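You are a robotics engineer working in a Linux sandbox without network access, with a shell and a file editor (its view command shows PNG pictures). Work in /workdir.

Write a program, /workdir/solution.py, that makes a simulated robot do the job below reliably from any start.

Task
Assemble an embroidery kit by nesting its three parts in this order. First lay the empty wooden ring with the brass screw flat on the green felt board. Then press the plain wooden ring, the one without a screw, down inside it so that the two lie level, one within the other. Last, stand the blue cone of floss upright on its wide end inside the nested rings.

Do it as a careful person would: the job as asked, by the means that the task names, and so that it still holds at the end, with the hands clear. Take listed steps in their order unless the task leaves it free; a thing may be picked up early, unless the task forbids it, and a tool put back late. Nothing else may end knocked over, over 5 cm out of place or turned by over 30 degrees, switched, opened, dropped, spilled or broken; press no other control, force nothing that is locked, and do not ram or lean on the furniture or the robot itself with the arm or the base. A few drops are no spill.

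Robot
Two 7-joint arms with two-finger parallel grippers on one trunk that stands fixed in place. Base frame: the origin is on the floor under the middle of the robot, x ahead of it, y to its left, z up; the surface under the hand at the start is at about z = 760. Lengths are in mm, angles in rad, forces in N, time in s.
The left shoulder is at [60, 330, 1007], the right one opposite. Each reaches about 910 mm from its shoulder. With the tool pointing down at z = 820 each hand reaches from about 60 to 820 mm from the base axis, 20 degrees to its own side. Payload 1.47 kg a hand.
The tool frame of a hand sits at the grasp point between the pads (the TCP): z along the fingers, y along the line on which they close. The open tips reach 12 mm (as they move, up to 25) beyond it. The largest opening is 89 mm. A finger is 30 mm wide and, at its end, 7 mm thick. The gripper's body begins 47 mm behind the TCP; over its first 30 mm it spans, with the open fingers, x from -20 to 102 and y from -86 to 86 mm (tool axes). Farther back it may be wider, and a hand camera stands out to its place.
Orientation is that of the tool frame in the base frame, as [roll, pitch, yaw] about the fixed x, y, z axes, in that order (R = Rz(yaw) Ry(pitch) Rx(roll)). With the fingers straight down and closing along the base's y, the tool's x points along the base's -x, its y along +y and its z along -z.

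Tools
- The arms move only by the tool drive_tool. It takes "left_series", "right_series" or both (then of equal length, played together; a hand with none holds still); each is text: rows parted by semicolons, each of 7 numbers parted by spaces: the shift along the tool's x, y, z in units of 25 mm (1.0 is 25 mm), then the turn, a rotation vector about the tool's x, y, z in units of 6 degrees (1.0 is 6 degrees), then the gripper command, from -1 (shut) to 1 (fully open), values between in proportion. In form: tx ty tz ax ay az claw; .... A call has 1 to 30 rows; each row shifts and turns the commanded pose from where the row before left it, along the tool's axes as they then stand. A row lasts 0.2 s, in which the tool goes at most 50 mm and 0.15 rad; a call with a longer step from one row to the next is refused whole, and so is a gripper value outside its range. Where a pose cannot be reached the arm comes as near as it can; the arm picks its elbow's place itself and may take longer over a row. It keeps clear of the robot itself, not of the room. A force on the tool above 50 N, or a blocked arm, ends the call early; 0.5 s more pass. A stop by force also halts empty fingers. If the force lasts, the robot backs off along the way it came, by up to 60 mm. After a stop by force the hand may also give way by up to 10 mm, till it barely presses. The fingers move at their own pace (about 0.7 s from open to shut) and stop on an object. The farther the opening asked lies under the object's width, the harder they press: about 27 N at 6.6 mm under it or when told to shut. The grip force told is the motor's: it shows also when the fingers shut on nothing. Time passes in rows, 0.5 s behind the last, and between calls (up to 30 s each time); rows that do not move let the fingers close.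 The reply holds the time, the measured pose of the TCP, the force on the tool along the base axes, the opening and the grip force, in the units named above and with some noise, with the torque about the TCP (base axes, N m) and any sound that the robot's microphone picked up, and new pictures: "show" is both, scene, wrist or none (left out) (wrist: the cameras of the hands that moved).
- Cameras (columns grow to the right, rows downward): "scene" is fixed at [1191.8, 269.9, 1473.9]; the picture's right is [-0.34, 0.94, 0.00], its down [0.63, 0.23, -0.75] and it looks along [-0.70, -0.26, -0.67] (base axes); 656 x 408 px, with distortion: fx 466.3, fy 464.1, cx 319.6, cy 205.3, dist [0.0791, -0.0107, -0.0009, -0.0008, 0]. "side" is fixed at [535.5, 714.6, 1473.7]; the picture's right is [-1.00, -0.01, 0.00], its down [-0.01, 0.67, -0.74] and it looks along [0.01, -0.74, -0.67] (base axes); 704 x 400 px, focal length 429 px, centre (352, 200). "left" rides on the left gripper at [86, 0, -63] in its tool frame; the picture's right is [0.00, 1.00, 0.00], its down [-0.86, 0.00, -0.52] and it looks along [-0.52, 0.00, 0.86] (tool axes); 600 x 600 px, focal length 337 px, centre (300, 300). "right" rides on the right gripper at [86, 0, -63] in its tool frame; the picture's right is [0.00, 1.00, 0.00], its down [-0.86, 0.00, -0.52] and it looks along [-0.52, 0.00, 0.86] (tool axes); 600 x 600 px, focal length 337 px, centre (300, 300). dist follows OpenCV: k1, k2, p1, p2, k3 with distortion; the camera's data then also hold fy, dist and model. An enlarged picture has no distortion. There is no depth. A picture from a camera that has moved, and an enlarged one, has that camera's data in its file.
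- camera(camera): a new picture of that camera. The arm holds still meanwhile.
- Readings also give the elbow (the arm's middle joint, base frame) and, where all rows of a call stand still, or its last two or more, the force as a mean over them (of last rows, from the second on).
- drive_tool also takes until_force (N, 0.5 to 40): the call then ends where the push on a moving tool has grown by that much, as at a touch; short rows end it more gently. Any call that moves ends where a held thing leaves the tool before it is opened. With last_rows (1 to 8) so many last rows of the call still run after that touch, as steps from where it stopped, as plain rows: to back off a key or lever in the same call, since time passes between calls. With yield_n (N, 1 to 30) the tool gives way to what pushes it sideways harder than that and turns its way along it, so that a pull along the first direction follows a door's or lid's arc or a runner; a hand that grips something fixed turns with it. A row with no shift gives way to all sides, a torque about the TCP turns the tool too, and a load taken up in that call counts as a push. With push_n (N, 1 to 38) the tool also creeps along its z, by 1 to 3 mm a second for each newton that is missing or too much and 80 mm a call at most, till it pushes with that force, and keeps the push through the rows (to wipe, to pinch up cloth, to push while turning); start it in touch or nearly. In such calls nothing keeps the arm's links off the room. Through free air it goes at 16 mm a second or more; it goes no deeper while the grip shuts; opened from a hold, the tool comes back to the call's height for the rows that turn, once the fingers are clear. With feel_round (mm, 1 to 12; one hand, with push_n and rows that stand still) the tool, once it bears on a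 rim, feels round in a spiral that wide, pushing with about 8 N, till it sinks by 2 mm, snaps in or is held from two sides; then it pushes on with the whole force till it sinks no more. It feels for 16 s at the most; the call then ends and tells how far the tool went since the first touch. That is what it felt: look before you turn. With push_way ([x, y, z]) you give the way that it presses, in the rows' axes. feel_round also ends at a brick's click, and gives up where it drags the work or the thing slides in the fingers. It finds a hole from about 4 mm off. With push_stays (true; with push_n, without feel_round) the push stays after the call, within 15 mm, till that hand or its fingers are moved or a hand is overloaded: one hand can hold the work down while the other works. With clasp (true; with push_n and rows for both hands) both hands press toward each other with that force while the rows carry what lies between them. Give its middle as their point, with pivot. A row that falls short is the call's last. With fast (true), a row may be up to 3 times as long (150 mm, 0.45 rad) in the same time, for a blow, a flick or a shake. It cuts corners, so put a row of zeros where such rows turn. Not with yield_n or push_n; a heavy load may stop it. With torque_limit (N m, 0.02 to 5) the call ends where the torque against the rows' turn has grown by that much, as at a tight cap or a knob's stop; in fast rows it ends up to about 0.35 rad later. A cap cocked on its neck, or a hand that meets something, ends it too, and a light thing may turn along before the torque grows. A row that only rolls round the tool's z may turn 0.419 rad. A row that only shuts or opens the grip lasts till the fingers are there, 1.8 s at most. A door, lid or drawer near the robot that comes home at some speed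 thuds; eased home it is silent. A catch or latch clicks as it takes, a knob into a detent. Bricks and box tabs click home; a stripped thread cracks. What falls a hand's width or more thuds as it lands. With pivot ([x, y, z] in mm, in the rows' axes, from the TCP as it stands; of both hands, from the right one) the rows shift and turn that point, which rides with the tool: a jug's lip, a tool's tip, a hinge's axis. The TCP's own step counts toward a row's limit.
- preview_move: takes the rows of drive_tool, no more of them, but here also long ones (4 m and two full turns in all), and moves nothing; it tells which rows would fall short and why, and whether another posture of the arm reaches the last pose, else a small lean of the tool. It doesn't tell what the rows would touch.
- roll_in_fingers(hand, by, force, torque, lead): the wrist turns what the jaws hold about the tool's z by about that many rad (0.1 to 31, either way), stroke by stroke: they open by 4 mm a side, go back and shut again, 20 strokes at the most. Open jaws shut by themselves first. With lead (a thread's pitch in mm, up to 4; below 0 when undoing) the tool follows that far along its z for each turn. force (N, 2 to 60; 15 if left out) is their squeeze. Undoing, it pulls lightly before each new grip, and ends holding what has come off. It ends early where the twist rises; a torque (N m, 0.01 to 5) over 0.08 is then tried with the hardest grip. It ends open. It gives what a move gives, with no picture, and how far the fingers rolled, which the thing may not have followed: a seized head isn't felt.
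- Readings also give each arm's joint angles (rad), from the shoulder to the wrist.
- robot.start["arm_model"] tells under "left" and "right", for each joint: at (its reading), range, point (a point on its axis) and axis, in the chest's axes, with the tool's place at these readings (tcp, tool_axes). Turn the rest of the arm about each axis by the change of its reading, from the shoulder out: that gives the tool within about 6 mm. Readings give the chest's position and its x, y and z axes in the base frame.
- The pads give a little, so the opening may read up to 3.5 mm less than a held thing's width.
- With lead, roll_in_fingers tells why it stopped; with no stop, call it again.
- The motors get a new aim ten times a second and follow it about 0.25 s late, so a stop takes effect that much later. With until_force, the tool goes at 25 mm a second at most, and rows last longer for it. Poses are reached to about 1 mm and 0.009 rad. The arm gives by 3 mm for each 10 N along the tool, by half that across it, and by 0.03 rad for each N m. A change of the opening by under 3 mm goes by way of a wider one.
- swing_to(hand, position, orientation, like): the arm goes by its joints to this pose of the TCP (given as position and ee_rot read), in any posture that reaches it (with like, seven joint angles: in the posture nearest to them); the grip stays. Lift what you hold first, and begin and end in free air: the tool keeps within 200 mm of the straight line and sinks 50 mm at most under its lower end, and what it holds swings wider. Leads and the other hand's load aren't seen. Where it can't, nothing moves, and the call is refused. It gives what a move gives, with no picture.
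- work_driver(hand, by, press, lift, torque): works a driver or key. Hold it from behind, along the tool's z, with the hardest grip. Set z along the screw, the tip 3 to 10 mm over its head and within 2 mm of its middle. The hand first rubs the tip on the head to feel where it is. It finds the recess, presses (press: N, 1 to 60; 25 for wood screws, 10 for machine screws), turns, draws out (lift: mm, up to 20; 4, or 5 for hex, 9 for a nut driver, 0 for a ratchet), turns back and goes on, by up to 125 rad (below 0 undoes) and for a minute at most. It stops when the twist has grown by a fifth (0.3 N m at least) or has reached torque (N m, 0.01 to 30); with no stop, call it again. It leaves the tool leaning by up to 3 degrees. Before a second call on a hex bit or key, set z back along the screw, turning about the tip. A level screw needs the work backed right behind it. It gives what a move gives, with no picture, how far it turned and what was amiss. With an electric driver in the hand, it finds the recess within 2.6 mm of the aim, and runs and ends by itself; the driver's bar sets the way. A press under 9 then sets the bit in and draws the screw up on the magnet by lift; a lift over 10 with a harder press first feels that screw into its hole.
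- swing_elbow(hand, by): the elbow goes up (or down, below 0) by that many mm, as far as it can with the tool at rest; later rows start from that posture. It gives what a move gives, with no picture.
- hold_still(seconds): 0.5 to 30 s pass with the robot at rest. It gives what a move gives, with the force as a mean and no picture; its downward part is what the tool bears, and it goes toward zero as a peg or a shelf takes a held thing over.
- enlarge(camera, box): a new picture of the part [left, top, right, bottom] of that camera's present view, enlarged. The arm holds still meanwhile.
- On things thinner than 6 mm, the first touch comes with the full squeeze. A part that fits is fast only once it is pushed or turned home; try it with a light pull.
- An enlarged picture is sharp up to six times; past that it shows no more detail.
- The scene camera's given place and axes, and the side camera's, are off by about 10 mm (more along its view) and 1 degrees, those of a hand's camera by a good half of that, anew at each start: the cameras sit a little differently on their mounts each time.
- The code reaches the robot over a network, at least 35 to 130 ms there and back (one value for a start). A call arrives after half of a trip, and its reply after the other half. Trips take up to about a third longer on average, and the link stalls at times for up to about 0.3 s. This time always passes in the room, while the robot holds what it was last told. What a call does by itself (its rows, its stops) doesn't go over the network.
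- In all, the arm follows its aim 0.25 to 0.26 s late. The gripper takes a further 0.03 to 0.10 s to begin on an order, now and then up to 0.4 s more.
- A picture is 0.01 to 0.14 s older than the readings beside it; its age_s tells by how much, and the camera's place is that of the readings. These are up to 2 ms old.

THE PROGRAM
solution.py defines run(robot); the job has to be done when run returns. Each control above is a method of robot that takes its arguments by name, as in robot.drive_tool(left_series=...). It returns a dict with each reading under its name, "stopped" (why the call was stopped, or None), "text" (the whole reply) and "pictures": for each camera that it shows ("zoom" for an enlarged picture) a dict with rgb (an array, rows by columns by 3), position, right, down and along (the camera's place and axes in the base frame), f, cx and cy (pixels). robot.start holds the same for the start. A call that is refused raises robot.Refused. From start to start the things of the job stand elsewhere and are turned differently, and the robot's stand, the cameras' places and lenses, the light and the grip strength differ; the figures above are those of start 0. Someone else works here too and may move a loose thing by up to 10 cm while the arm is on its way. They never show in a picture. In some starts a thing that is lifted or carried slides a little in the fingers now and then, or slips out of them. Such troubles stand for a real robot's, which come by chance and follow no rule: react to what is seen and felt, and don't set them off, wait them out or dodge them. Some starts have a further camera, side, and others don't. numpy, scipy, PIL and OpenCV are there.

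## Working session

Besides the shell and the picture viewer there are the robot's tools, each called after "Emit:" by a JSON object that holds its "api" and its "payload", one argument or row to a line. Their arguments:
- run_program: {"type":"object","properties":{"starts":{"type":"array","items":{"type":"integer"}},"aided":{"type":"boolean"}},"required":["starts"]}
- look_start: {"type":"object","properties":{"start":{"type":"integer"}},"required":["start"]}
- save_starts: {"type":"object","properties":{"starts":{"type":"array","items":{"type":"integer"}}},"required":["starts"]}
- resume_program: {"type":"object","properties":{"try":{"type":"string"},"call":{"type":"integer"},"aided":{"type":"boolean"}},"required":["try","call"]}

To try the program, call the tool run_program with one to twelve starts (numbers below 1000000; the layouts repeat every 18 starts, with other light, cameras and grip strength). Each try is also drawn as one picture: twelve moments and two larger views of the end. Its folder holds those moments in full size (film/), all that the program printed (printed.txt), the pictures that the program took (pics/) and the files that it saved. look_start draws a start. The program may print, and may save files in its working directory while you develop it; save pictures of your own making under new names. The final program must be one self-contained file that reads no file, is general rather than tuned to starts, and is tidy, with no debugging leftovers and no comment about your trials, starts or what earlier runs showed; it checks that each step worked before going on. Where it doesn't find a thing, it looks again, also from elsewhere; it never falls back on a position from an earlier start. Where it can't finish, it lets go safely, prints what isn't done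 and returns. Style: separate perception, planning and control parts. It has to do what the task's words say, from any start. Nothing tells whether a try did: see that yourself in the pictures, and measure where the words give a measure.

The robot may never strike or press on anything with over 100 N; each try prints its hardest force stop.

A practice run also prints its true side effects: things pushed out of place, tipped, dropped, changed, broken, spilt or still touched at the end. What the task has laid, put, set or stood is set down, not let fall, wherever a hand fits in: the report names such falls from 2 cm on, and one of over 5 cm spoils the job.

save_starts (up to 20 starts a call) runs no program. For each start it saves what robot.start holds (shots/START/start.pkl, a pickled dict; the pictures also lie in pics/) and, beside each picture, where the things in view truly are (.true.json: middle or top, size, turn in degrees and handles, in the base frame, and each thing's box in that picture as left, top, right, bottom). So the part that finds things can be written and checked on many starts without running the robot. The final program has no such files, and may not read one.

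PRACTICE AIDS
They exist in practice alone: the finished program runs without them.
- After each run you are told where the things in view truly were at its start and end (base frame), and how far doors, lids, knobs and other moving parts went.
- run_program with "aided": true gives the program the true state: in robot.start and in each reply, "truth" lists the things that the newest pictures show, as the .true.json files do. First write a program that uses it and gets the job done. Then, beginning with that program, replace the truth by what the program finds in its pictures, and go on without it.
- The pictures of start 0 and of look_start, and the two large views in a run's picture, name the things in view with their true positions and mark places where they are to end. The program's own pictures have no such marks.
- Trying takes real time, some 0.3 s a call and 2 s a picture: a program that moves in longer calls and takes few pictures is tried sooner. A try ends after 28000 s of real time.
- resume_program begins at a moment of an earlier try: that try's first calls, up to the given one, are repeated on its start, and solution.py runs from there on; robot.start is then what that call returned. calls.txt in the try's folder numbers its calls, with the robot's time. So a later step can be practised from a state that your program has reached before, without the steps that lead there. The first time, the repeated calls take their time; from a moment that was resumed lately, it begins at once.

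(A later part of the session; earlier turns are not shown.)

```bash
cd /workdir/dev; cat p0_head.py p1_perception.py
```

```text
"""Assemble an embroidery kit: screw ring on the board, plain ring in it, cone in both.

The file has four parts: perception (pictures to poses), planning (poses to tool paths),
control (tool paths to robot calls) and the job that ties them together.

Lengths are in mm and angles in rad, in the base frame. A pose is the vector
[x, y, z, lean_x, lean_y, yaw]: a lean about a level axis, followed by a turn about the
vertical. With no lean a ring or the board lies flat, the cone stands and a tool points down.
"""
import itertools
from dataclasses import dataclass, field

import cv2
import numpy as np
from scipy.ndimage import map_coordinates, uniform_filter1d
from scipy.optimize import least_squares
from scipy.spatial.transform import Rotation

# ======================================================================================
# Geometry and the parts of the kit
# ======================================================================================

UP = np.array([0.0, 0.0, 1.0])
FINGERS_DOWN = np.diag([-1.0, 1.0, -1.0])
TABLE_GUESS = 760.0
FULL_OPENING = 89.0


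class Setback(Exception):
    """A step did not go as planned; the job makes the hands safe and looks again."""


def make_pose(position, yaw=0.0, lean=(0.0, 0.0)):
    return np.array([*position, *lean, yaw], float)


def shifted(pose, shift):
    return pose + np.r_[shift, 0.0, 0.0, 0.0]


def at_height(pose, z):
    return shifted(pose, (z - pose[2]) * UP)


def heading(angle):
    """Level unit vector(s) at the given angle(s)."""
    return np.stack([np.cos(angle), np.sin(angle), np.zeros_like(angle)], axis=-1)


def bearing(vector):
    return np.arctan2(vector[1], vector[0])


def wrap(angle):
    return (angle + np.pi) % (2 * np.pi) - np.pi


def apart(a, b):
    """Level distance between two places."""
    return float(np.hypot(a[0] - b[0], a[1] - b[1]))


def rotation(vector):
    return cv2.Rodrigues(np.asarray(vector, float))[0]


def axes_of(pose):
    return rotation(pose[5] * UP) @ rotation([pose[3], pose[4], 0.0])


def tool_axes(pose):
    return axes_of(pose) @ FINGERS_DOWN


def slant(pose):
    return float(np.hypot(pose[3], pose[4]))


def lean_towards(direction):
    """The lean that takes the vertical into the given direction."""
    angle = np.arctan2(np.hypot(direction[0], direction[1]), direction[2])
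    return angle * heading(bearing(direction) + np.pi / 2)[:2]


def pose_from(position, axes, near_yaw=0.0):
    """The pose with these axes whose yaw lies within half a turn of near_yaw."""
    lean = np.r_[lean_towards(axes[:, 2]), 0.0]
    yaw = near_yaw + wrap(bearing((rotation(-lean) @ axes)[:, 0]) - near_yaw)
    return make_pose(position, yaw, (rotation(-yaw * UP) @ lean)[:2])


def tip_reach(opening):
    """How far the fingertips reach beyond the TCP at this opening."""
    return float(np.interp(opening, [0, 8, 24, 44, 66, 89], [24.4, 25.0, 25.2, 23.4, 19.5, 12.4]))


@dataclass(frozen=True)
class Ring:
    """A wooden ring. Its pose is that of its middle; its radius goes to the middle of the wall."""
    name: str
    radius: float
    cue = "wood"
    half_wall = 2.0
    half_height = 5.0
    rounding = 1.0
    angles = np.linspace(0, 2 * np.pi, 144, endpoint=False)

    def circle(self, pose, angles=angles, extra=0.0):
        return pose[:3] + (self.radius + extra) * heading(angles) @ axes_of(pose).T

    def outline(self, pose, eye):
        """Points, tangents and outward directions of the outer, then the inner silhouette."""
        axes = axes_of(pose)
        radial = np.tile(heading(self.angles), (2, 1))
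        side = np.repeat([1.0, -1.0], len(self.angles))
        sight = (eye - pose[:3]) @ axes - self.radius * radial
        normal = np.c_[sight[:, 2], -(sight * radial).sum(1)]
        normal *= (side / np.linalg.norm(normal, axis=1))[:, None]
        corner = np.array([self.half_wall, self.half_height]) - self.rounding
        edge = corner * np.sign(normal) + self.rounding * normal
        points = radial * (self.radius + edge[:, :1]) + edge[:, 1:] * UP
        outward = radial * normal[:, :1] + normal[:, 1:] * UP
        return pose[:3] + points @ axes.T, np.cross(UP, radial) @ axes.T, outward @ axes.T


class Board:
    """The felt board. Its pose is that of the middle of its underside."""
    name = "felt board"
    cue = "felt"
    half_size = np.array([80.0, 100.0])
    thickness = 8.0

    def outline(self, pose, eye):
        """Points, tangents and outward directions of the silhouette."""
        axes = axes_of(pose)
        outward = np.repeat(heading(np.arange(4) * np.pi / 2), 40, axis=0)
        along = np.cross(UP, outward)
        spread = np.tile(np.linspace(-0.92, 0.92, 40), 4)[:, None]
        points = (outward + spread * along) * np.r_[self.half_size, 0.0]
        flank_hidden = (((eye - pose[:3]) @ axes - points) * outward).sum(1) < 0
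        points[flank_hidden, 2] = self.thickness
        return pose[:3] + points @ axes.T, along @ axes.T, outward @ axes.T

    def margin(self, pose, points):
        """How far inside the board's edge the points lie."""
        local = ((points - pose[:3]) @ axes_of(pose))[..., :2]
        return (self.half_size - np.abs(local)).min(axis=-1)


class Cone:
    """The cone of floss. Its pose is that of the middle of its wide end."""
    name = "blue cone"
    radius = 24.0
    height = 96.0
    floss = ((4.0, 23.0), (82.0, 16.0))     # height and radius of the winding's two ends
    lying_lean = np.pi / 2 + 0.1

    def winding(self, pose):
        rim = heading(np.linspace(0, 2 * np.pi, 36, endpoint=False))
        points = np.vstack([radius * rim + height * UP for height, radius in self.floss])
        return pose[:3] + points @ axes_of(pose).T

    def along(self, pose, height):
        """Point(s) of the axis at this height over the wide end."""
        return pose[:3] + np.multiply.outer(height, axes_of(pose)[:, 2])


OUTER = Ring("ring with the screw", 68.0)
INNER = Ring("plain ring", 62.5)
BOARD = Board()
CONE = Cone()


@dataclass
class World:
    """What this run's pictures have shown so far."""
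    table: float = TABLE_GUESS
    poses: dict = field(default_factory=dict)
    screw: float = None                     # bearing of the screw from its ring's middle

    @property
    def felt(self):
        return self.table + BOARD.thickness

    def ground(self, points):
        """Height of the table or the board under the points."""
        if BOARD not in self.poses:
            return np.full(np.shape(points)[:-1], self.table)
        return np.where(BOARD.margin(self.poses[BOARD], points) > 0, self.felt, self.table)

    def surface(self, points, without):
        """Height of the ground or the rings' walls at the points, leaving one thing out."""
        height = self.ground(points)
        for ring in (OUTER, INNER):
            if ring is not without and ring in self.poses:
                pose = self.poses[ring]
                off_wall = np.abs(np.linalg.norm((points - pose[:3])[..., :2], axis=-1) - ring.radius)
                height = np.where(off_wall < 4, np.maximum(height, pose[2] + ring.half_height), height)
        return height


# ======================================================================================
# Perception
# ======================================================================================

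MAP_CORNER = np.array([240.0, -780.0])      # the part of the table that is searched
MAP_SIZE = np.array([800.0, 1560.0])
MOUNT_SPREAD = np.array([7.0, 7.0, 9.0, 0.012, 0.012, 0.012])
FIXED = 1e-3                                # spread of a pose entry that a fit may not change


def ramp(value, low, high):
    return np.clip((value - low) / (high - low), 0, 1).astype(np.float32)


def map_points(cell, height):
    """The points of the table map, indexed by x, then y."""
    x, y = (MAP_CORNER[k] + np.arange(0, MAP_SIZE[k], cell) for k in (0, 1))
    return np.stack(np.broadcast_arrays(x[:, None], y[None, :], height), axis=-1)


def correlate(image, kernel):
    return cv2.filter2D(image.astype(np.float32), -1, kernel.astype(np.float32),
                        borderType=cv2.BORDER_CONSTANT)


class Lens:
    """Where a picture was taken from. A mount is a shift and a turn in the camera's own axes."""

    def __init__(self, picture, mount=np.zeros(6)):
        self.picture = picture
        given = np.array([picture["right"], picture["down"], picture["along"]])
        self.eye = np.asarray(picture["position"], float) + mount[:3] @ given
        self.axes = rotation(mount[3:]) @ given
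        self.focal = np.array([picture["f"], picture.get("fy", picture["f"])])
        self.centre = np.array([picture["cx"], picture["cy"]]) - 0.5
        self.dist = picture.get("dist")

    def project(self, points):
        local = (points - self.eye) @ self.axes.T
        flat = np.clip(local[..., :2] / np.maximum(local[..., 2:], 1.0), -20, 20)
        if self.dist is not None:
            k1, k2, p1, p2, k3 = self.dist
            x, y = flat[..., 0], flat[..., 1]
            r2 = np.minimum(x * x + y * y, 1.5)
            tangential = np.stack([2 * p1 * x * y + p2 * (r2 + 2 * x * x),
                                   2 * p2 * x * y + p1 * (r2 + 2 * y * y)], axis=-1)
            flat = flat * (1 + r2 * (k1 + r2 * (k2 + r2 * k3)))[..., None] + tangential
        return flat * self.focal + self.centre

    def ray_at(self, pixel, height):
        """The point at this height that a pixel shows, leaving distortion aside."""
        ray = np.r_[(pixel - self.centre) / self.focal, 1.0] @ self.axes
        return self.eye + ray * (height - self.eye[2]) / min(ray[2], -1e-3)


def table_colour(picture):
    """The colour of the bare table in this camera, against which all colours are judged."""
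    rgb = picture["rgb"]
    points = map_points(8.0, TABLE_GUESS)[22:60, 35:-35].reshape(-1, 3)
    pixels = np.round(Lens(picture).project(points)).astype(int)
    pixels = pixels[((pixels >= 0) & (pixels < rgb.shape[1::-1])).all(axis=1)]
    colours = rgb[pixels[:, 1], pixels[:, 0]] if len(pixels) > 200 else rgb.reshape(-1, 3)
    brightness = colours.sum(axis=1)
    return np.median(colours[brightness >= np.median(brightness)], axis=0)


class View(Lens):
    """A picture, with how wooden, felt-green and blue each pixel is, and which pixels are hidden."""

    def __init__(self, picture, white, mount=np.zeros(6)):
        super().__init__(picture, mount)
        self.colour = (picture["rgb"] / white).astype(np.float32)
        logs = np.log(cv2.GaussianBlur(self.colour, (0, 0), 0.6) + 0.02)
        red, blue = logs[..., 0] - logs[..., 1], logs[..., 2] - logs[..., 1]
        lit = self.colour.max(axis=2)
        self.cues = {
            "wood": ramp(red, 0.09, 0.19) * ramp(-blue, 0.08, 0.20),
            "tinge": ramp(red - blue, 0.10, 0.35) * ramp(red, 0.0, 0.08),
            "felt": ramp(-red, 0.06, 0.14) * ramp(-blue, -0.25, -0.15),
            "blue": ramp(blue, 0.24, 0.36) * ramp(-red, 0.05, 0.15) * ramp(lit, 0.06, 0.12),
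            "bare": ramp(-np.hypot(red, blue), -0.11, -0.07) * ramp(lit, 0.45, 0.6),
        }
        self.hidden = np.zeros(red.shape, np.uint8)
        self.hidden[[0, -1], :] = self.hidden[:, [0, -1]] = 1

    def sample(self, image, pixels):
        return map_coordinates(image, [pixels[..., 1], pixels[..., 0]], order=1,
                               mode="nearest", output=np.float32)

    def read(self, cue, points, hidden=None):
        """A cue at these points, and whether each of them is in sight."""
        pixels = self.project(points)
        seen = self.sample(self.hidden if hidden is None else hidden, pixels) == 0
        return self.sample(self.cues[cue], pixels) * seen, seen

    def cover(self, mask, points):
        hull = cv2.convexHull(np.round(self.project(points)).astype(np.int32))
        cv2.fillConvexPoly(mask, hull, 1)

    def hide_fingers(self, tool, opening, slack):
        """Mark the pixels that the fingers and their links may cover."""
        inner, tip = opening / 2, tip_reach(opening)
        sections = [(tip + slack, inner - slack, inner + 7 + slack),
                    (tip - 45, inner - slack, inner + 17 + slack),
                    (-47, -slack if opening < 60 else 20, 88)]
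        for sign, pair in itertools.product((1, -1), zip(sections, sections[1:])):
            corners = [(x, sign * y, z) for z, *span in pair for y in span
                       for x in (-16 - slack, 16 + slack)]
            self.cover(self.hidden, tool[:3] + np.array(corners) @ tool_axes(tool).T)
        self.hidden[-40:] = 1

    def hiding(self, ring, pose, slack=1.5):
        """The hidden pixels together with those that a ring covers."""
        mask = self.hidden.copy()
        angles = np.linspace(0, 2 * np.pi, 49)
        rise = (ring.half_height + slack) * axes_of(pose)[:, 2]
        rims = np.array([ring.circle(pose, angles, a * (ring.half_wall + slack)) + b * rise
                         for a in (1, -1) for b in (1, -1)])
        for k in range(len(angles) - 1):
            self.cover(mask, rims[:, k:k + 2].reshape(-1, 3))
        return mask


@dataclass
class Edges:
    """Edges of a shape that were found in one picture."""
    index: np.ndarray
    pixels: np.ndarray
    normals: np.ndarray
    looked_for: int

    def misfit(self, lens, shape, pose):
        points = shape.outline(pose, lens.eye)[0][self.index]
        return ((lens.project(points) - self.pixels) * self.normals).sum(axis=1)


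@dataclass
class Fit:
    pose: np.ndarray
    edges: Edges
    matched: int                            # outline points that lie on an edge

    @property
    def share(self):
        return self.matched / max(self.edges.looked_for, 1)


def trace(view, shape, pose, reach, hidden):
    """Look for the shape's edges within reach pixels of where this pose puts them."""
    points, tangents, outward = shape.outline(pose, view.eye)
    start = view.project(points)
    along = view.project(points + 0.1 * tangents) - start
    normals = along[:, ::-1] * [1, -1] / (np.linalg.norm(along, axis=1)[:, None] + 1e-9)
    normals *= np.sign(((view.project(points + 0.1 * outward) - start) * normals).sum(1))[:, None]

    steps = np.arange(-reach - 3, reach + 3.01, 0.25)
    inside = uniform_filter1d(
        view.sample(view.cues[shape.cue], start[:, None] + steps[:, None] * normals[:, None]), 9, axis=1)
    drop = inside[:, 6:-18] - inside[:, 18:-6]
    rough = steps[12 + (drop * (1 - 0.3 * np.abs(steps[12:-12]) / reach)).argmax(axis=1)]

    # The edge lies where the colour is halfway between that of the shape and its background.
    window = start[:, None] + (rough[:, None] + np.arange(-2, 2.01, 0.25))[..., None] * normals[:, None]
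    colours = np.stack([view.sample(view.colour[..., k], window) for k in range(3)], axis=-1)
    colours -= colours[:, -1:]
    mix = np.clip((colours * colours[:, :1]).sum(-1) / ((colours[:, :1] ** 2).sum(-1) + 1e-9), 0, 1)
    offsets = rough - 2 + 0.125 * (mix[:, 1:] + mix[:, :-1]).sum(axis=1)

    in_sight = view.sample(hidden, start) == 0
    found = in_sight & (drop.max(axis=1) > 0.5) & (view.sample(hidden, window).max(axis=1) == 0)
    pixels = start + offsets[:, None] * normals
    return Edges(np.flatnonzero(found), pixels[found], normals[found], int(in_sight.sum()))


def fit_edges(view, shape, guess, spread, reaches=(10, 6, 3), hidden=None):
    """Move a shape onto its edges; spread tells how far each pose entry may be off."""
    hidden = view.hidden if hidden is None else hidden
    spread, change = np.asarray(spread, float), np.zeros(6)
    for reach in reaches:
        edges = trace(view, shape, guess + change * spread, reach, hidden)
        change = least_squares(
            lambda c: np.r_[edges.misfit(view, shape, guess + c * spread), c], change,
            loss="soft_l1" if reach > 8 else "cauchy", f_scale=max(0.6, reach / 6), max_nfev=25).x
    pose = guess + change * spread
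    return Fit(pose, edges, int((np.abs(edges.misfit(view, shape, pose)) < 1.2).sum()))


def peaks(score, cell, height, least, count):
    """The best places of a map of scores, well apart from each other."""
    score, found = score.copy(), []
    while len(found) < count and score.max() > least:
        i, j = np.unravel_index(score.argmax(), score.shape)
        found.append((float(score[i, j]), np.r_[MAP_CORNER + cell * np.array([i, j]), height]))
        cv2.circle(score, (int(j), int(i)), int(12 / cell), 0, -1)
    return found


def spot_board(view, table):
    """Score and rough pose of the likeliest board in a picture, or None."""
    cell = 4.0
    felt, seen = view.read("felt", map_points(cell, table + BOARD.thickness))
    evidence = 2 * felt - seen
    span = np.arange(-40, 41) * cell
    offsets = np.stack(np.broadcast_arrays(span[:, None], span[None, :], 0.0), axis=-1)
    found = []
    for yaw in np.arange(0, np.pi, np.pi / 30):
        margin = BOARD.margin(make_pose(np.zeros(3), yaw), offsets)
        body = (margin > 0) & (np.linalg.norm(offsets, axis=-1) > 45)
        border = (margin <= 0) & (margin > -16)
        score = correlate(evidence, body) + correlate(np.minimum(-evidence, 0.3), border)
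        found += [(value, make_pose(place, yaw))
                  for value, place in peaks(score / body.sum(), cell, table, 0.25, 1)]
    return max(found, key=lambda item: item[0], default=None)


def fit_board(view, guess, calibrated=True, hidden=None):
    """The board's fit near a guess, or None."""
    spread = [15, 15, FIXED, FIXED, FIXED, 0.15] if calibrated else [15, 15, 12, 0.02, 0.02, 0.15]
    fit = fit_edges(view, BOARD, guess, spread, (20, 10, 5, 3), hidden)
    return fit if fit.matched >= 30 and fit.share > 0.45 else None


def find_board(view, table, calibrated=True, hidden=None):
    spot = spot_board(view, table)
    return spot and fit_board(view, spot[1], calibrated, hidden)


def solve_mount(sightings, table, table_spread):
    """A hand camera's true mount from its views of the board.

    Returns the mount, the board's pose and the typical misfit of the worst view in pixels.
    """
    first = sightings[-1][1].pose

    def board_pose(values):
        return make_pose(values[6:9], values[9])

    def misfits(values):
        result = []
        for view, fit in sightings:
            pose = board_pose(values)
            pose[5] += np.pi * np.round((fit.pose[5] - pose[5]) / np.pi)
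            result.append(fit.edges.misfit(Lens(view.picture, values[:6]), BOARD, pose))
        return result

    def residuals(values):
        return np.concatenate([*misfits(values), values[:6] / MOUNT_SPREAD])

    values = np.r_[np.zeros(6), first[:2], table, first[5]]
    scale = np.r_[MOUNT_SPREAD, 10, 10, table_spread, 0.02]
    for loss in ("soft_l1", "cauchy"):
        values = least_squares(
            residuals, values, loss=loss, f_scale=0.6, x_scale=scale,
            bounds=(np.r_[[-np.inf] * 8, table - table_spread, -np.inf],
                    np.r_[[np.inf] * 8, table + table_spread, np.inf])).x
    return values[:6], board_pose(values), max(np.median(np.abs(m)) for m in misfits(values))


def spot_rings(view, ring, height, hidden=None, count=4):
    """Scores and rough places of empty rings of about this size at this height."""
    cell = 2.0
    wood, seen = view.read("tinge", map_points(cell, height), hidden)
    span = np.arange(-45, 46) * cell
    off_wall = np.abs(np.hypot(span[:, None], span[None, :]) - ring.radius)
    wall, beside = off_wall < 2, (off_wall > 11) & (off_wall < 16)
    score = (correlate(wood, wall) / np.maximum(correlate(seen, wall), 0.55 * wall.sum())
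             - correlate(wood, beside) / np.maximum(correlate(seen, beside), 0.3 * beside.sum()))
    return peaks(score, cell, height, 0.25, count)


def find_ring(view, ring, world):
    """The pose of this ring where it rests in a calibrated view, or None.

    A ring of another size fits only at a height at which nothing could rest, which rules it out.
    """
    best = None
    for _, place in spot_rings(view, ring, world.table + 10):
        fit = fit_edges(view, ring, make_pose(place), [8, 8, 8, 0.05, 0.05, FIXED])
        if fit.matched < 80 or fit.share < 0.4:
            continue
        under = world.surface(ring.circle(fit.pose), without=ring).max()
        lowest = world.ground(fit.pose[:3]) - (BOARD.thickness / 2 if slant(fit.pose) > 0.03 else 0)
        bottom = fit.pose[2] - ring.half_height
        if lowest - 4 < bottom < under + 4 and (best is None or fit.matched > best.matched):
            best = fit
    return best and best.pose


def find_screw(view, pose):
    """Bearing of the brass screw that sticks out of a ring, or None."""
    angles = np.radians(np.arange(0, 360, 2))
    outside = np.array([OUTER.circle(pose, angles, extra) for extra in (5.5, 7.0, 8.5)])
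    pixels = view.project(outside)
    colour = np.stack([view.sample(view.colour[..., k], pixels) for k in range(3)], axis=-1) + 0.02
    brass = ramp(np.log(colour[..., 1] / colour[..., 2]), 0.15, 0.35)
    brass *= view.sample(view.hiding(OUTER, pose, slack=0.7), pixels) == 0
    profile = uniform_filter1d(brass.mean(axis=0), 9, mode="wrap")
    return float(angles[profile.argmax()]) if profile.max() > 0.12 else None


def fit_held_ring(view, ring, guess, grip_point, hidden):
    """The pose of a ring in the fingers, allowing for its having slid or swung there, or None."""
    spread = [2, 2, 4, 0.1, 0.1, FIXED]
    fit = fit_edges(view, ring, guess, spread, (8, 5, 3), hidden)
    if fit.share < 0.7:
        axes, trials = axes_of(guess), []
        swings = np.linspace(-0.5, 0.5, 21)
        for about_x, about_y, sink in itertools.product(swings, swings, (-3.0, 0.0, 3.0)):
            swing = rotation([about_x, about_y, 0.0])
            middle = grip_point + swing @ (guess[:3] - grip_point) + sink * UP
            pose = make_pose(middle, 0.0, lean_towards(swing @ axes[:, 2]))
            wood, seen = view.read("wood", ring.circle(pose), hidden)
            trials.append((wood.sum() / max(seen.sum(), 50), pose))
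        again = fit_edges(view, ring, max(trials, key=lambda trial: trial[0])[1], spread,
                          (16, 10, 5, 3), hidden)
        fit = max(fit, again, key=lambda option: option.share)
    return fit.pose if fit.matched >= 45 and fit.share > 0.5 else None


class BlueBlob:
    """A blue patch, described by how far it extends in each direction of the picture."""
    directions = heading(np.linspace(0, 2 * np.pi, 36, endpoint=False))[:, :2]

    def __init__(self, view, pixels):
        self.view, self.middle = view, pixels.mean(axis=0)
        hull = cv2.convexHull(pixels.astype(np.int32))[:, 0].astype(float)
        extents = hull @ self.directions.T
        self.extents = extents.max(axis=0) + 0.5
        self.size = np.sqrt(len(pixels))
        self.free = view.sample(view.hidden, hull[extents.argmax(axis=0)] + 2 * self.directions) == 0

    def misfit(self, pose):
        """Misfit of the cone at this pose, in hundredths of the patch's size."""
        extents = (self.view.project(CONE.winding(pose)) @ self.directions.T).max(axis=0)
        excess = extents - self.extents
        return np.where(self.free, excess, np.minimum(excess, 0)) * 100 / self.size

    def fit(self, guess, spread):
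        """The typical misfit and the pose of the cone that explains the patch best."""
        spread = np.asarray(spread, float)
        result = least_squares(lambda c: np.r_[self.misfit(guess + c * spread), 2 * c], np.zeros(6),
                               loss="soft_l1", f_scale=2.0, max_nfev=40)
        return float(np.sqrt(2 * result.cost / len(self.directions))), guess + result.x * spread


def blue_blobs(view, count=4):
    mask = cv2.morphologyEx((view.cues["blue"] > 0.5).astype(np.uint8), cv2.MORPH_OPEN, np.ones((2, 2)))
    total, labels, stats, _ = cv2.connectedComponentsWithStats(
        cv2.morphologyEx(mask, cv2.MORPH_CLOSE, np.ones((3, 3))))
    largest = sorted(range(1, total), key=lambda k: -stats[k, cv2.CC_STAT_AREA])[:count]
    return [BlueBlob(view, np.argwhere(labels == k)[:, ::-1])
            for k in largest if stats[k, cv2.CC_STAT_AREA] > 80]


def find_cone(view, world, tolerance=4.0):
    """Misfit and pose of the cone, standing or lying, or None."""
    found = []
    for blob in blue_blobs(view):
        middle = view.ray_at(blob.middle, world.table + 40)
        if blob.free.mean() < 0.5 or np.any(np.abs(middle[:2] - MAP_CORNER - MAP_SIZE / 2) > MAP_SIZE / 2):
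            continue
        ground = float(world.ground(middle))
        found.append(blob.fit(at_height(make_pose(middle), ground), [80, 80, 2, 0.03, 0.03, FIXED]))
        if found[-1][0] > tolerance / 2:
            middle = view.ray_at(blob.middle, ground + CONE.radius)
            for yaw in np.arange(6) * np.pi / 3:
                lying = make_pose(middle - 40 * heading(yaw), yaw, (0.0, CONE.lying_lean))
                found.append(blob.fit(lying, [80, 80, 4, FIXED, 0.08, 2.0]))
    best = min(found, key=lambda item: item[0], default=None)
    return best if best and best[0] < tolerance else None


def fit_held_cone(view, guess):
    """The pose of the cone in the fingers, or None."""
    fits = [blob.fit(guess, [25, 25, 25, 0.4, 0.4, FIXED]) for blob in blue_blobs(view, count=1)]
    return fits[0][1] if fits and fits[0][0] < 4 else None


def spot(thing, views, world):
    """Rough poses of a thing from distant or uncalibrated views, the likeliest first."""
    votes = []
    for view in views:
        if thing is BOARD:
            votes += filter(None, [spot_board(view, world.table)])
        elif thing is CONE:
            found = find_cone(view, world, tolerance=9.0)
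            votes += [(1 / (1 + found[0]), found[1])] if found else []
        else:
            votes += [(score ** 2, make_pose(place))
                      for score, place in spot_rings(view, thing, world.table + 7)]
    places = []
    while votes:
        backing = [sum(score for score, other in votes if apart(pose, other) < 45) + own
                   for own, pose in votes]
        places.append(votes[int(np.argmax(backing))][1])
        votes = [vote for vote in votes if apart(vote[1], places[-1]) >= 45]
    return places


def free_places(view, table, radius):
    """Places with bare table all round them in this view."""
    cell = 8.0
    points = map_points(cell, table)
    bare = (view.read("bare", points)[0] > 0.5).astype(np.uint8)
    return points[cv2.distanceTransform(bare, cv2.DIST_L2, 5) * cell > radius]
```

```bash
cd /workdir/dev; cat p2_planning.py p3_control.py
```

```text
# ======================================================================================
# Planning
# ======================================================================================

SAFE_HEIGHT = 140.0                         # of the TCP over the table: clear of all that stands there
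CARRY_HEIGHT = 36.0                         # of a carried thing's underside over the table
RING_OPENING = 24.0
GRIP_DEPTH = {OUTER: 7.5, INNER: 4.5}       # the plain ring's lower half must be free to enter
CONE_GRIP_HEIGHT = 64.0

# Balls (x, y, z, radius in tool axes) that enclose a hand with nearly shut fingers.
HAND_BALLS = np.array([(0, 0, 5, 28), (0, 0, -25, 35), (0, 45, -55, 30), (0, -45, -55, 30),
                       (0, 0, -95, 55), (50, 0, -75, 28), (86, 0, -68, 26), (-40, 0, -120, 35)], float)


class Arm:
    """What one arm can reach, and where its camera looks."""

    def __init__(self, start, side):
        model, chest = start["arm_model"][side], np.array(start["chest axes"])
        joints = np.array(start["chest position"]) + np.array(model["point"]) @ chest
        tool = measured_pose(start, side)
        self.side = side
        self.shoulder = joints[1]
        self.length = np.linalg.norm(joints[3] - joints[1]) + np.linalg.norm(joints[5] - joints[3])
        wrist = (joints[5] - tool[:3]) @ tool_axes(tool)
        self.wrist_back, self.wrist_aside = -wrist[2], np.hypot(wrist[0], wrist[1])
        # The last joint limits the tool's yaw, counted from the way the arm points.
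        spin = np.sign(np.array(model["axis"][6]) @ chest @ UP)
        self.yaw_window = np.sort(tool[5] - bearing(tool[:3] - self.shoulder)
                                  + spin * (np.array(model["range"][6]) - model["at"][6]))
        camera = Lens(start["pictures"][side])
        self.eye = (camera.eye - tool[:3]) @ axes_of(tool)
        self.sight = (camera.axes[2] - 0.16 * camera.axes[1]) @ axes_of(tool)   # just over the fingers

    def yaws(self, place, margin=0.4):
        low, high = bearing(place[:3] - self.shoulder) + self.yaw_window
        return np.linspace(low + margin, high - margin, 28)

    def strain(self, tool):
        """0 for an easy pose, growing as the arm stretches or folds, infinite beyond its reach."""
        along = tool_axes(tool)[:, 2]
        span = tool[:3] - self.wrist_back * along - self.shoulder
        reach = np.hypot(np.linalg.norm(np.cross(span, along)) - self.wrist_aside, span @ along)
        slack = self.length - reach
        return np.inf if slack < 8 else max(0.0, 80 - slack, 270 - reach) / 35

    def parking(self, table, yaw):
        place = np.array([self.shoulder[0] + 250, 1.7 * self.shoulder[1], table + 260])
        return make_pose(place, np.clip(yaw, *self.yaws(place, margin=0.7)[[0, -1]]))


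def measured_pose(reply, side, near_yaw=0.0):
    axes = Rotation.from_euler("xyz", reply[f"{side}_ee_rot"]).as_matrix()
    return pose_from(reply[f"{side}_position"], axes @ FINGERS_DOWN, near_yaw)


@dataclass
class Grip:
    """Where a held thing's origin and axis lie relative to the tool."""
    offset: np.ndarray
    axis: np.ndarray

    @classmethod
    def between(cls, tool, pose):
        return cls((pose[:3] - tool[:3]) @ axes_of(tool), axes_of(pose)[:, 2] @ axes_of(tool))

    def thing(self, tool):
        """The thing's pose when the tool is there."""
        axes = axes_of(tool)
        return make_pose(tool[:3] + axes @ self.offset, 0.0, lean_towards(axes @ self.axis))

    def tool(self, place, yaw):
        """The tool pose with this yaw that holds the thing upright at the place."""
        tool = make_pose(place[:3], yaw, -lean_towards(self.axis))
        return shifted(tool, -axes_of(tool) @ self.offset)


@dataclass
class Transfer:
    """Tool poses for moving a thing: where it is gripped, the way through the air, where it lands."""
    pick: np.ndarray
    route: list
    place: np.ndarray

    def path(self, table):
        return [above(self.pick, table), self.pick, *self.route, self.place, above(self.place, table)]


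def above(tool, table):
    return at_height(tool, max(tool[2], table + SAFE_HEIGHT))


def underside(thing):
    """Height of a flat or standing thing's origin over what it rests on."""
    return 0.0 if thing is CONE else thing.half_height


def viewpoints(arm, target, distance, yaw, tilt, table):
    """Tool poses that aim the hand's camera at the target, nearest to the wished yaw first."""
    outward = bearing(target[:3] - arm.shoulder)
    options = []
    for option, lean_out in itertools.product(arm.yaws(target, margin=0.5), (0.0, 0.2, 0.4, 0.6)):
        lean = lean_out * heading(outward - option - np.pi / 2)[:2] + [0.0, -tilt]
        tool = make_pose(target[:3], option, lean)
        sight = axes_of(tool) @ arm.sight
        tool = shifted(tool, -axes_of(tool) @ arm.eye - distance * sight)
        tool = shifted(tool, sight * max(table + SAFE_HEIGHT - tool[2], 0) / sight[2])
        if sight[2] < -0.7:
            options.append((abs(option - yaw) + 3 * lean_out + arm.strain(tool), tool))
    return [tool for cost, tool in sorted(options, key=lambda item: item[0]) if cost < np.inf]


def fingertips(tool, openings):
    """Points of the fingers' ends at each of the openings."""
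    local = [(x, sign * (opening / 2 + y), tip_reach(opening)) for opening in openings
             for sign in (1, -1) for y in (0, 3.5, 7) for x in (-15, -7, 0, 7, 15)]
    return tool[:3] + np.array(local) @ tool_axes(tool).T


def raised_clear(tool, openings, world, thing):
    """The tool pose, raised as far as needed to keep the fingertips off what lies there."""
    tips = fingertips(tool, openings)
    return shifted(tool, UP * max(0.0, (world.surface(tips, without=thing) + 1.2 - tips[:, 2]).max()))


def ring_pinch(ring, pose, yaw, side, world):
    """The tool pose that pinches the ring's wall on that side, and how deep it gets hold."""
    point = ring.circle(pose, yaw + side * np.pi / 2)
    tips = point[2] + ring.half_height - GRIP_DEPTH[ring]
    wished = at_height(make_pose(point, yaw), tips + tip_reach(6))
    tool = raised_clear(wished, (6, 15, RING_OPENING), world, ring)
    return tool, GRIP_DEPTH[ring] - (tool[2] - wished[2])


def ring_picks(arm, ring, world):
    """Costs and poses of the ways to pinch a ring, away from the screw and rather on the near side."""
    pose = world.poses[ring]
    for yaw, side in itertools.product(arm.yaws(pose), (1, -1)):
        tool, depth = ring_pinch(ring, pose, yaw, side, world)
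        angle = bearing(tool[:3] - pose[:3])
        cost = np.cos(angle) + 0.5 * (GRIP_DEPTH[ring] - depth)
        if ring is OUTER and world.screw is not None:
            from_screw = abs(wrap(angle - world.screw))
            cost += np.inf if from_screw < 0.65 else 0.4 * (from_screw > np.pi - 0.3)
        if depth > 3.2:
            yield cost, tool


def cone_picks(arm, world):
    """Costs and poses of the ways to grip the cone across its axis."""
    pose = world.poses[CONE]
    if slant(pose) < 0.7:
        tilts = (0.0, 0.3, 0.45, 0.6, 0.72, -0.5, -0.8, -1.0)
        for yaw, tilt in itertools.product(arm.yaws(pose, margin=0.25), tilts):
            yield 2 * abs(tilt - 0.3), make_pose(CONE.along(pose, CONE_GRIP_HEIGHT), yaw, (0.0, -tilt))
        return
    low, high = arm.yaws(pose, margin=0.1)[[0, -1]]
    yaws = bearing(axes_of(pose)[:, 2]) + np.pi * np.arange(-4, 5)
    for yaw, tilt in itertools.product(yaws[(low < yaws) & (yaws < high)], (0.0, 0.35, -0.95, -1.05)):
        tool = make_pose(CONE.along(pose, 52.0), yaw, (0.0, -tilt))
        yield abs(tilt), raised_clear(tool, (36, 60, FULL_OPENING), world, CONE)


def routes(start, end):
    """Ways through the air: straight, bent to either side, or over the top of the cone."""
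    middle = (start + end) / 2
    aside = np.cross(UP, heading(bearing(end[:3] - start[:3])))
    yield [start, end]
    for bend in (60, -60, 120, -120):
        yield [start, shifted(middle, bend * aside), end]
    yield [shifted(start, 85 * UP), shifted(end, 85 * UP)]


def cone_clearance(path, grip, ring, world):
    """The least gap between the cone and the hand or its ring along the path."""
    if CONE not in world.poses or ring is CONE:
        return np.inf
    heights = np.linspace(10, CONE.height - 10, 6)
    cone, cone_radii = CONE.along(world.poses[CONE], heights), np.interp(heights, [0, 96], [25, 16])
    gap = np.inf
    for start, end in zip(path, path[1:]):
        for tool in np.linspace(start, end, 3 + int(np.linalg.norm(end[:3] - start[:3]) / 25)):
            balls = tool[:3] + HAND_BALLS[:, :3] @ tool_axes(tool).T
            distances = np.linalg.norm(balls[:, None] - cone, axis=-1) - HAND_BALLS[:, 3:] - cone_radii
            gap = min(gap, distances.min())
            if grip is not None:
                rim = ring.circle(grip.thing(tool), ring.angles[::4])
                gap = min(gap, (np.linalg.norm(rim[:, None] - cone, axis=-1) - 4 - cone_radii).min())
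    return gap


def transfers(arm, thing, target, yaw_now, world):
    """Ways for this arm to bring a thing upright to the target point, the best first."""
    pose = world.poses[thing]
    place_at = target[:3] + underside(thing) * UP
    carry_at = np.r_[target[:2], world.table + CARRY_HEIGHT + underside(thing)]
    options = []
    for cost, pick in cone_picks(arm, world) if thing is CONE else ring_picks(arm, thing, world):
        cost += 0.15 * abs(pick[5] - yaw_now) + arm.strain(pick)
        grip = Grip.between(pick, pose)
        if cost == np.inf or not -0.75 < -lean_towards(grip.axis)[1] < 1.35:
            continue
        for yaw in arm.yaws(target):
            over = grip.tool(carry_at, yaw)
            extra = 0.4 * abs(yaw - pick[5]) + arm.strain(over)
            if thing is INNER and world.screw is not None:
                extra += 1.0 * (abs(wrap(bearing(over[:3] - target[:3]) - world.screw)) < 0.5)
            if extra < np.inf:
                options.append((cost + extra, pick, grip, over))
    options.sort(key=lambda option: option[0])
    for wanted, detours in ((30.0, 1), (8.0, 5), (4.0, 6)):
        for _, pick, grip, over in options:
            place = grip.tool(place_at, over[5])
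            if min(cone_clearance([tool, above(tool, world.table)], None, thing, world)
                   for tool in (pick, place)) < wanted:
                continue
            lifted = shifted(pick, UP * max(CARRY_HEIGHT + world.table - world.ground(pose[:3]), 20))
            for route in itertools.islice(routes(lifted, over), detours):
                if cone_clearance(route, grip, thing, world) > wanted:
                    yield Transfer(pick, route, place)
                    break


def choose_arm(arms, thing, place, target):
    """The side of the arm that reaches the place, and if it can the target, with most ease."""
    extra = 150.0 if thing is CONE else 55.0

    def cost(arm):
        limit = arm.length + arm.wrist_aside + extra
        there, onward = apart(place, arm.shoulder), apart(target, arm.shoulder)
        return there > limit, max(there, onward)

    return min(arms, key=cost).side


# ======================================================================================
# Control
# ======================================================================================

FREE_STEP, CARRY_STEP, CLOSE_STEP, FEEL_STEP = 38.0, 22.0, 12.0, 2.0    # per row
TURN_STEP = 0.12
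TOUCH_FORCE = 4.0


def series(poses, claw):
    """The rows that lead the tool through the poses."""
    rows = []
    for start, end in zip(poses, poses[1:]):
        axes = tool_axes(start)
        turn = Rotation.from_matrix(axes.T @ tool_axes(end)).as_rotvec(degrees=True)
        rows.append(" ".join(f"{v:.5f}" for v in (*((end - start)[:3] @ axes / 25), *(turn / 6), claw)))
    return ";".join(rows)


def steps_needed(start, end, step, turn):
    change = end - start
    return max(1, int(np.ceil(max(np.linalg.norm(change[:3]) / step, np.linalg.norm(change[3:]) / turn))))


class Hand:
    """One arm with its gripper and camera. A move that does not arrive raises a Setback."""

    def __init__(self, robot, side):
        self.robot, self.side = robot, side
        self.arm = Arm(robot.start, side)
        self.white = table_colour(robot.start["pictures"][side])
        self.mount = None
        self.pose = self.aim = measured_pose(robot.start, side)
        self.opening = robot.start[f"{side}_finger_gap"]
        self.claw = 1.0
        self.load = None                    # the thing in the fingers
        self.grip = None
        self.parked = False

    def _drive(self, poses, **options):
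        reply = self.robot.drive_tool(**{f"{self.side}_series": series(poses, self.claw)}, **options)
        miss = measured_pose(reply, self.side, poses[-1][5]) - poses[-1]
        arrived = np.linalg.norm(miss[:3]) < 6 and np.linalg.norm(miss[3:]) < 0.04
        self.pose = measured_pose(reply, self.side, poses[-1][5] if arrived else poses[len(poses) // 2][5])
        # Rows count from the commanded pose, which the reading shows only roughly.
        self.aim = poses[-1] + 0.5 * miss if arrived and not reply["stopped"] else self.pose
        self.opening = reply[f"{self.side}_finger_gap"]
        self.parked = False
        if self.load is not None and self.opening < 2.0:
            raise Setback(f"the {self.load.name} has left the fingers")
        return reply["stopped"], arrived

    def reaches(self, path):
        """Whether the arm can follow the path from where it is."""
        poses = [self.aim]
        for goal in path:
            poses += list(np.linspace(poses[-1], goal, steps_needed(poses[-1], goal, 250, 0.8) + 1)[1:])
        try:
            reply = self.robot.preview_move(**{f"{self.side}_series": series(poses, self.claw)})
        except self.robot.Refused:
            return False
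        return "fall short" not in reply["text"]

    def move(self, goal, step=FREE_STEP):
        """Go straight to a pose, easing in and out."""
        turn = TURN_STEP if self.load is None else 0.6 * TURN_STEP
        for legs in range(-(-steps_needed(self.aim, goal, step, turn) // 25), 0, -1):
            end = self.aim + (goal - self.aim) / legs
            count = steps_needed(self.aim, end, step, turn)
            pace = np.r_[0.35, 0.7, np.ones(count - 1), 0.6, 0.25] if count > 1 else np.array([0.7, 0.3])
            shares = np.r_[0.0, np.cumsum(pace) / pace.sum(), 1.0]
            stopped, arrived = self._drive(self.aim + np.outer(shares, end - self.aim))
            if stopped or not arrived:
                raise Setback(f"the {self.side} hand did not arrive: {stopped or 'out of reach'}")

    def lower(self, depth, force=TOUCH_FORCE):
        """Feel straight down by at most this much. True if the tool touched something."""
        goal = shifted(self.aim, -depth * UP)
        poses = np.linspace(self.aim, goal, min(steps_needed(self.aim, goal, FEEL_STEP, 1), 30) + 1)
        stopped, arrived = self._drive(poses, until_force=force)
        if not (stopped or arrived):
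            raise Setback(f"the {self.side} hand cannot reach that low")
        return bool(stopped)

    def nudge(self, shift):
        self.move(shifted(self.aim, shift), CLOSE_STEP)

    def open_to(self, opening):
        self.load = self.grip = None
        self.claw = 2 * opening / FULL_OPENING - 1
        self._drive([self.aim, self.aim])

    def rise(self, table):
        if self.aim[2] < table + SAFE_HEIGHT - 5:
            self.move(above(self.aim, table), CARRY_STEP)

    def view(self, picture=None):
        """A new picture from this hand's camera, or the given one, ready for measuring."""
        picture = picture or self.robot.camera(camera=self.side)["pictures"][self.side]
        view = View(picture, self.white, np.zeros(6) if self.mount is None else self.mount)
        view.hide_fingers(self.pose, self.opening, slack=12.0 if self.mount is None else 2.5)
        return view

    def look_at(self, target, table, distance=250.0, yaw=None, tilt=0.0):
        """Aim the camera at a place on the table and take a picture."""
        self.rise(table)
        self.claw = 1.0
        options = viewpoints(self.arm, np.r_[target[:2], table], distance,
                             self.aim[5] if yaw is None else yaw, tilt, table)
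        tool = next((tool for tool in options[:40:2] if self.reaches([tool])), None)
        if tool is None:
            raise Setback(f"the {self.side} hand finds no place to look from")
        self.move(tool)
        if self.opening < FULL_OPENING - 3:
            self.open_to(FULL_OPENING)
        return self.view()

    def park(self, table):
        if not self.parked:
            self.rise(table)
            self.move(self.arm.parking(table, self.aim[5]))
            self.parked = True
```

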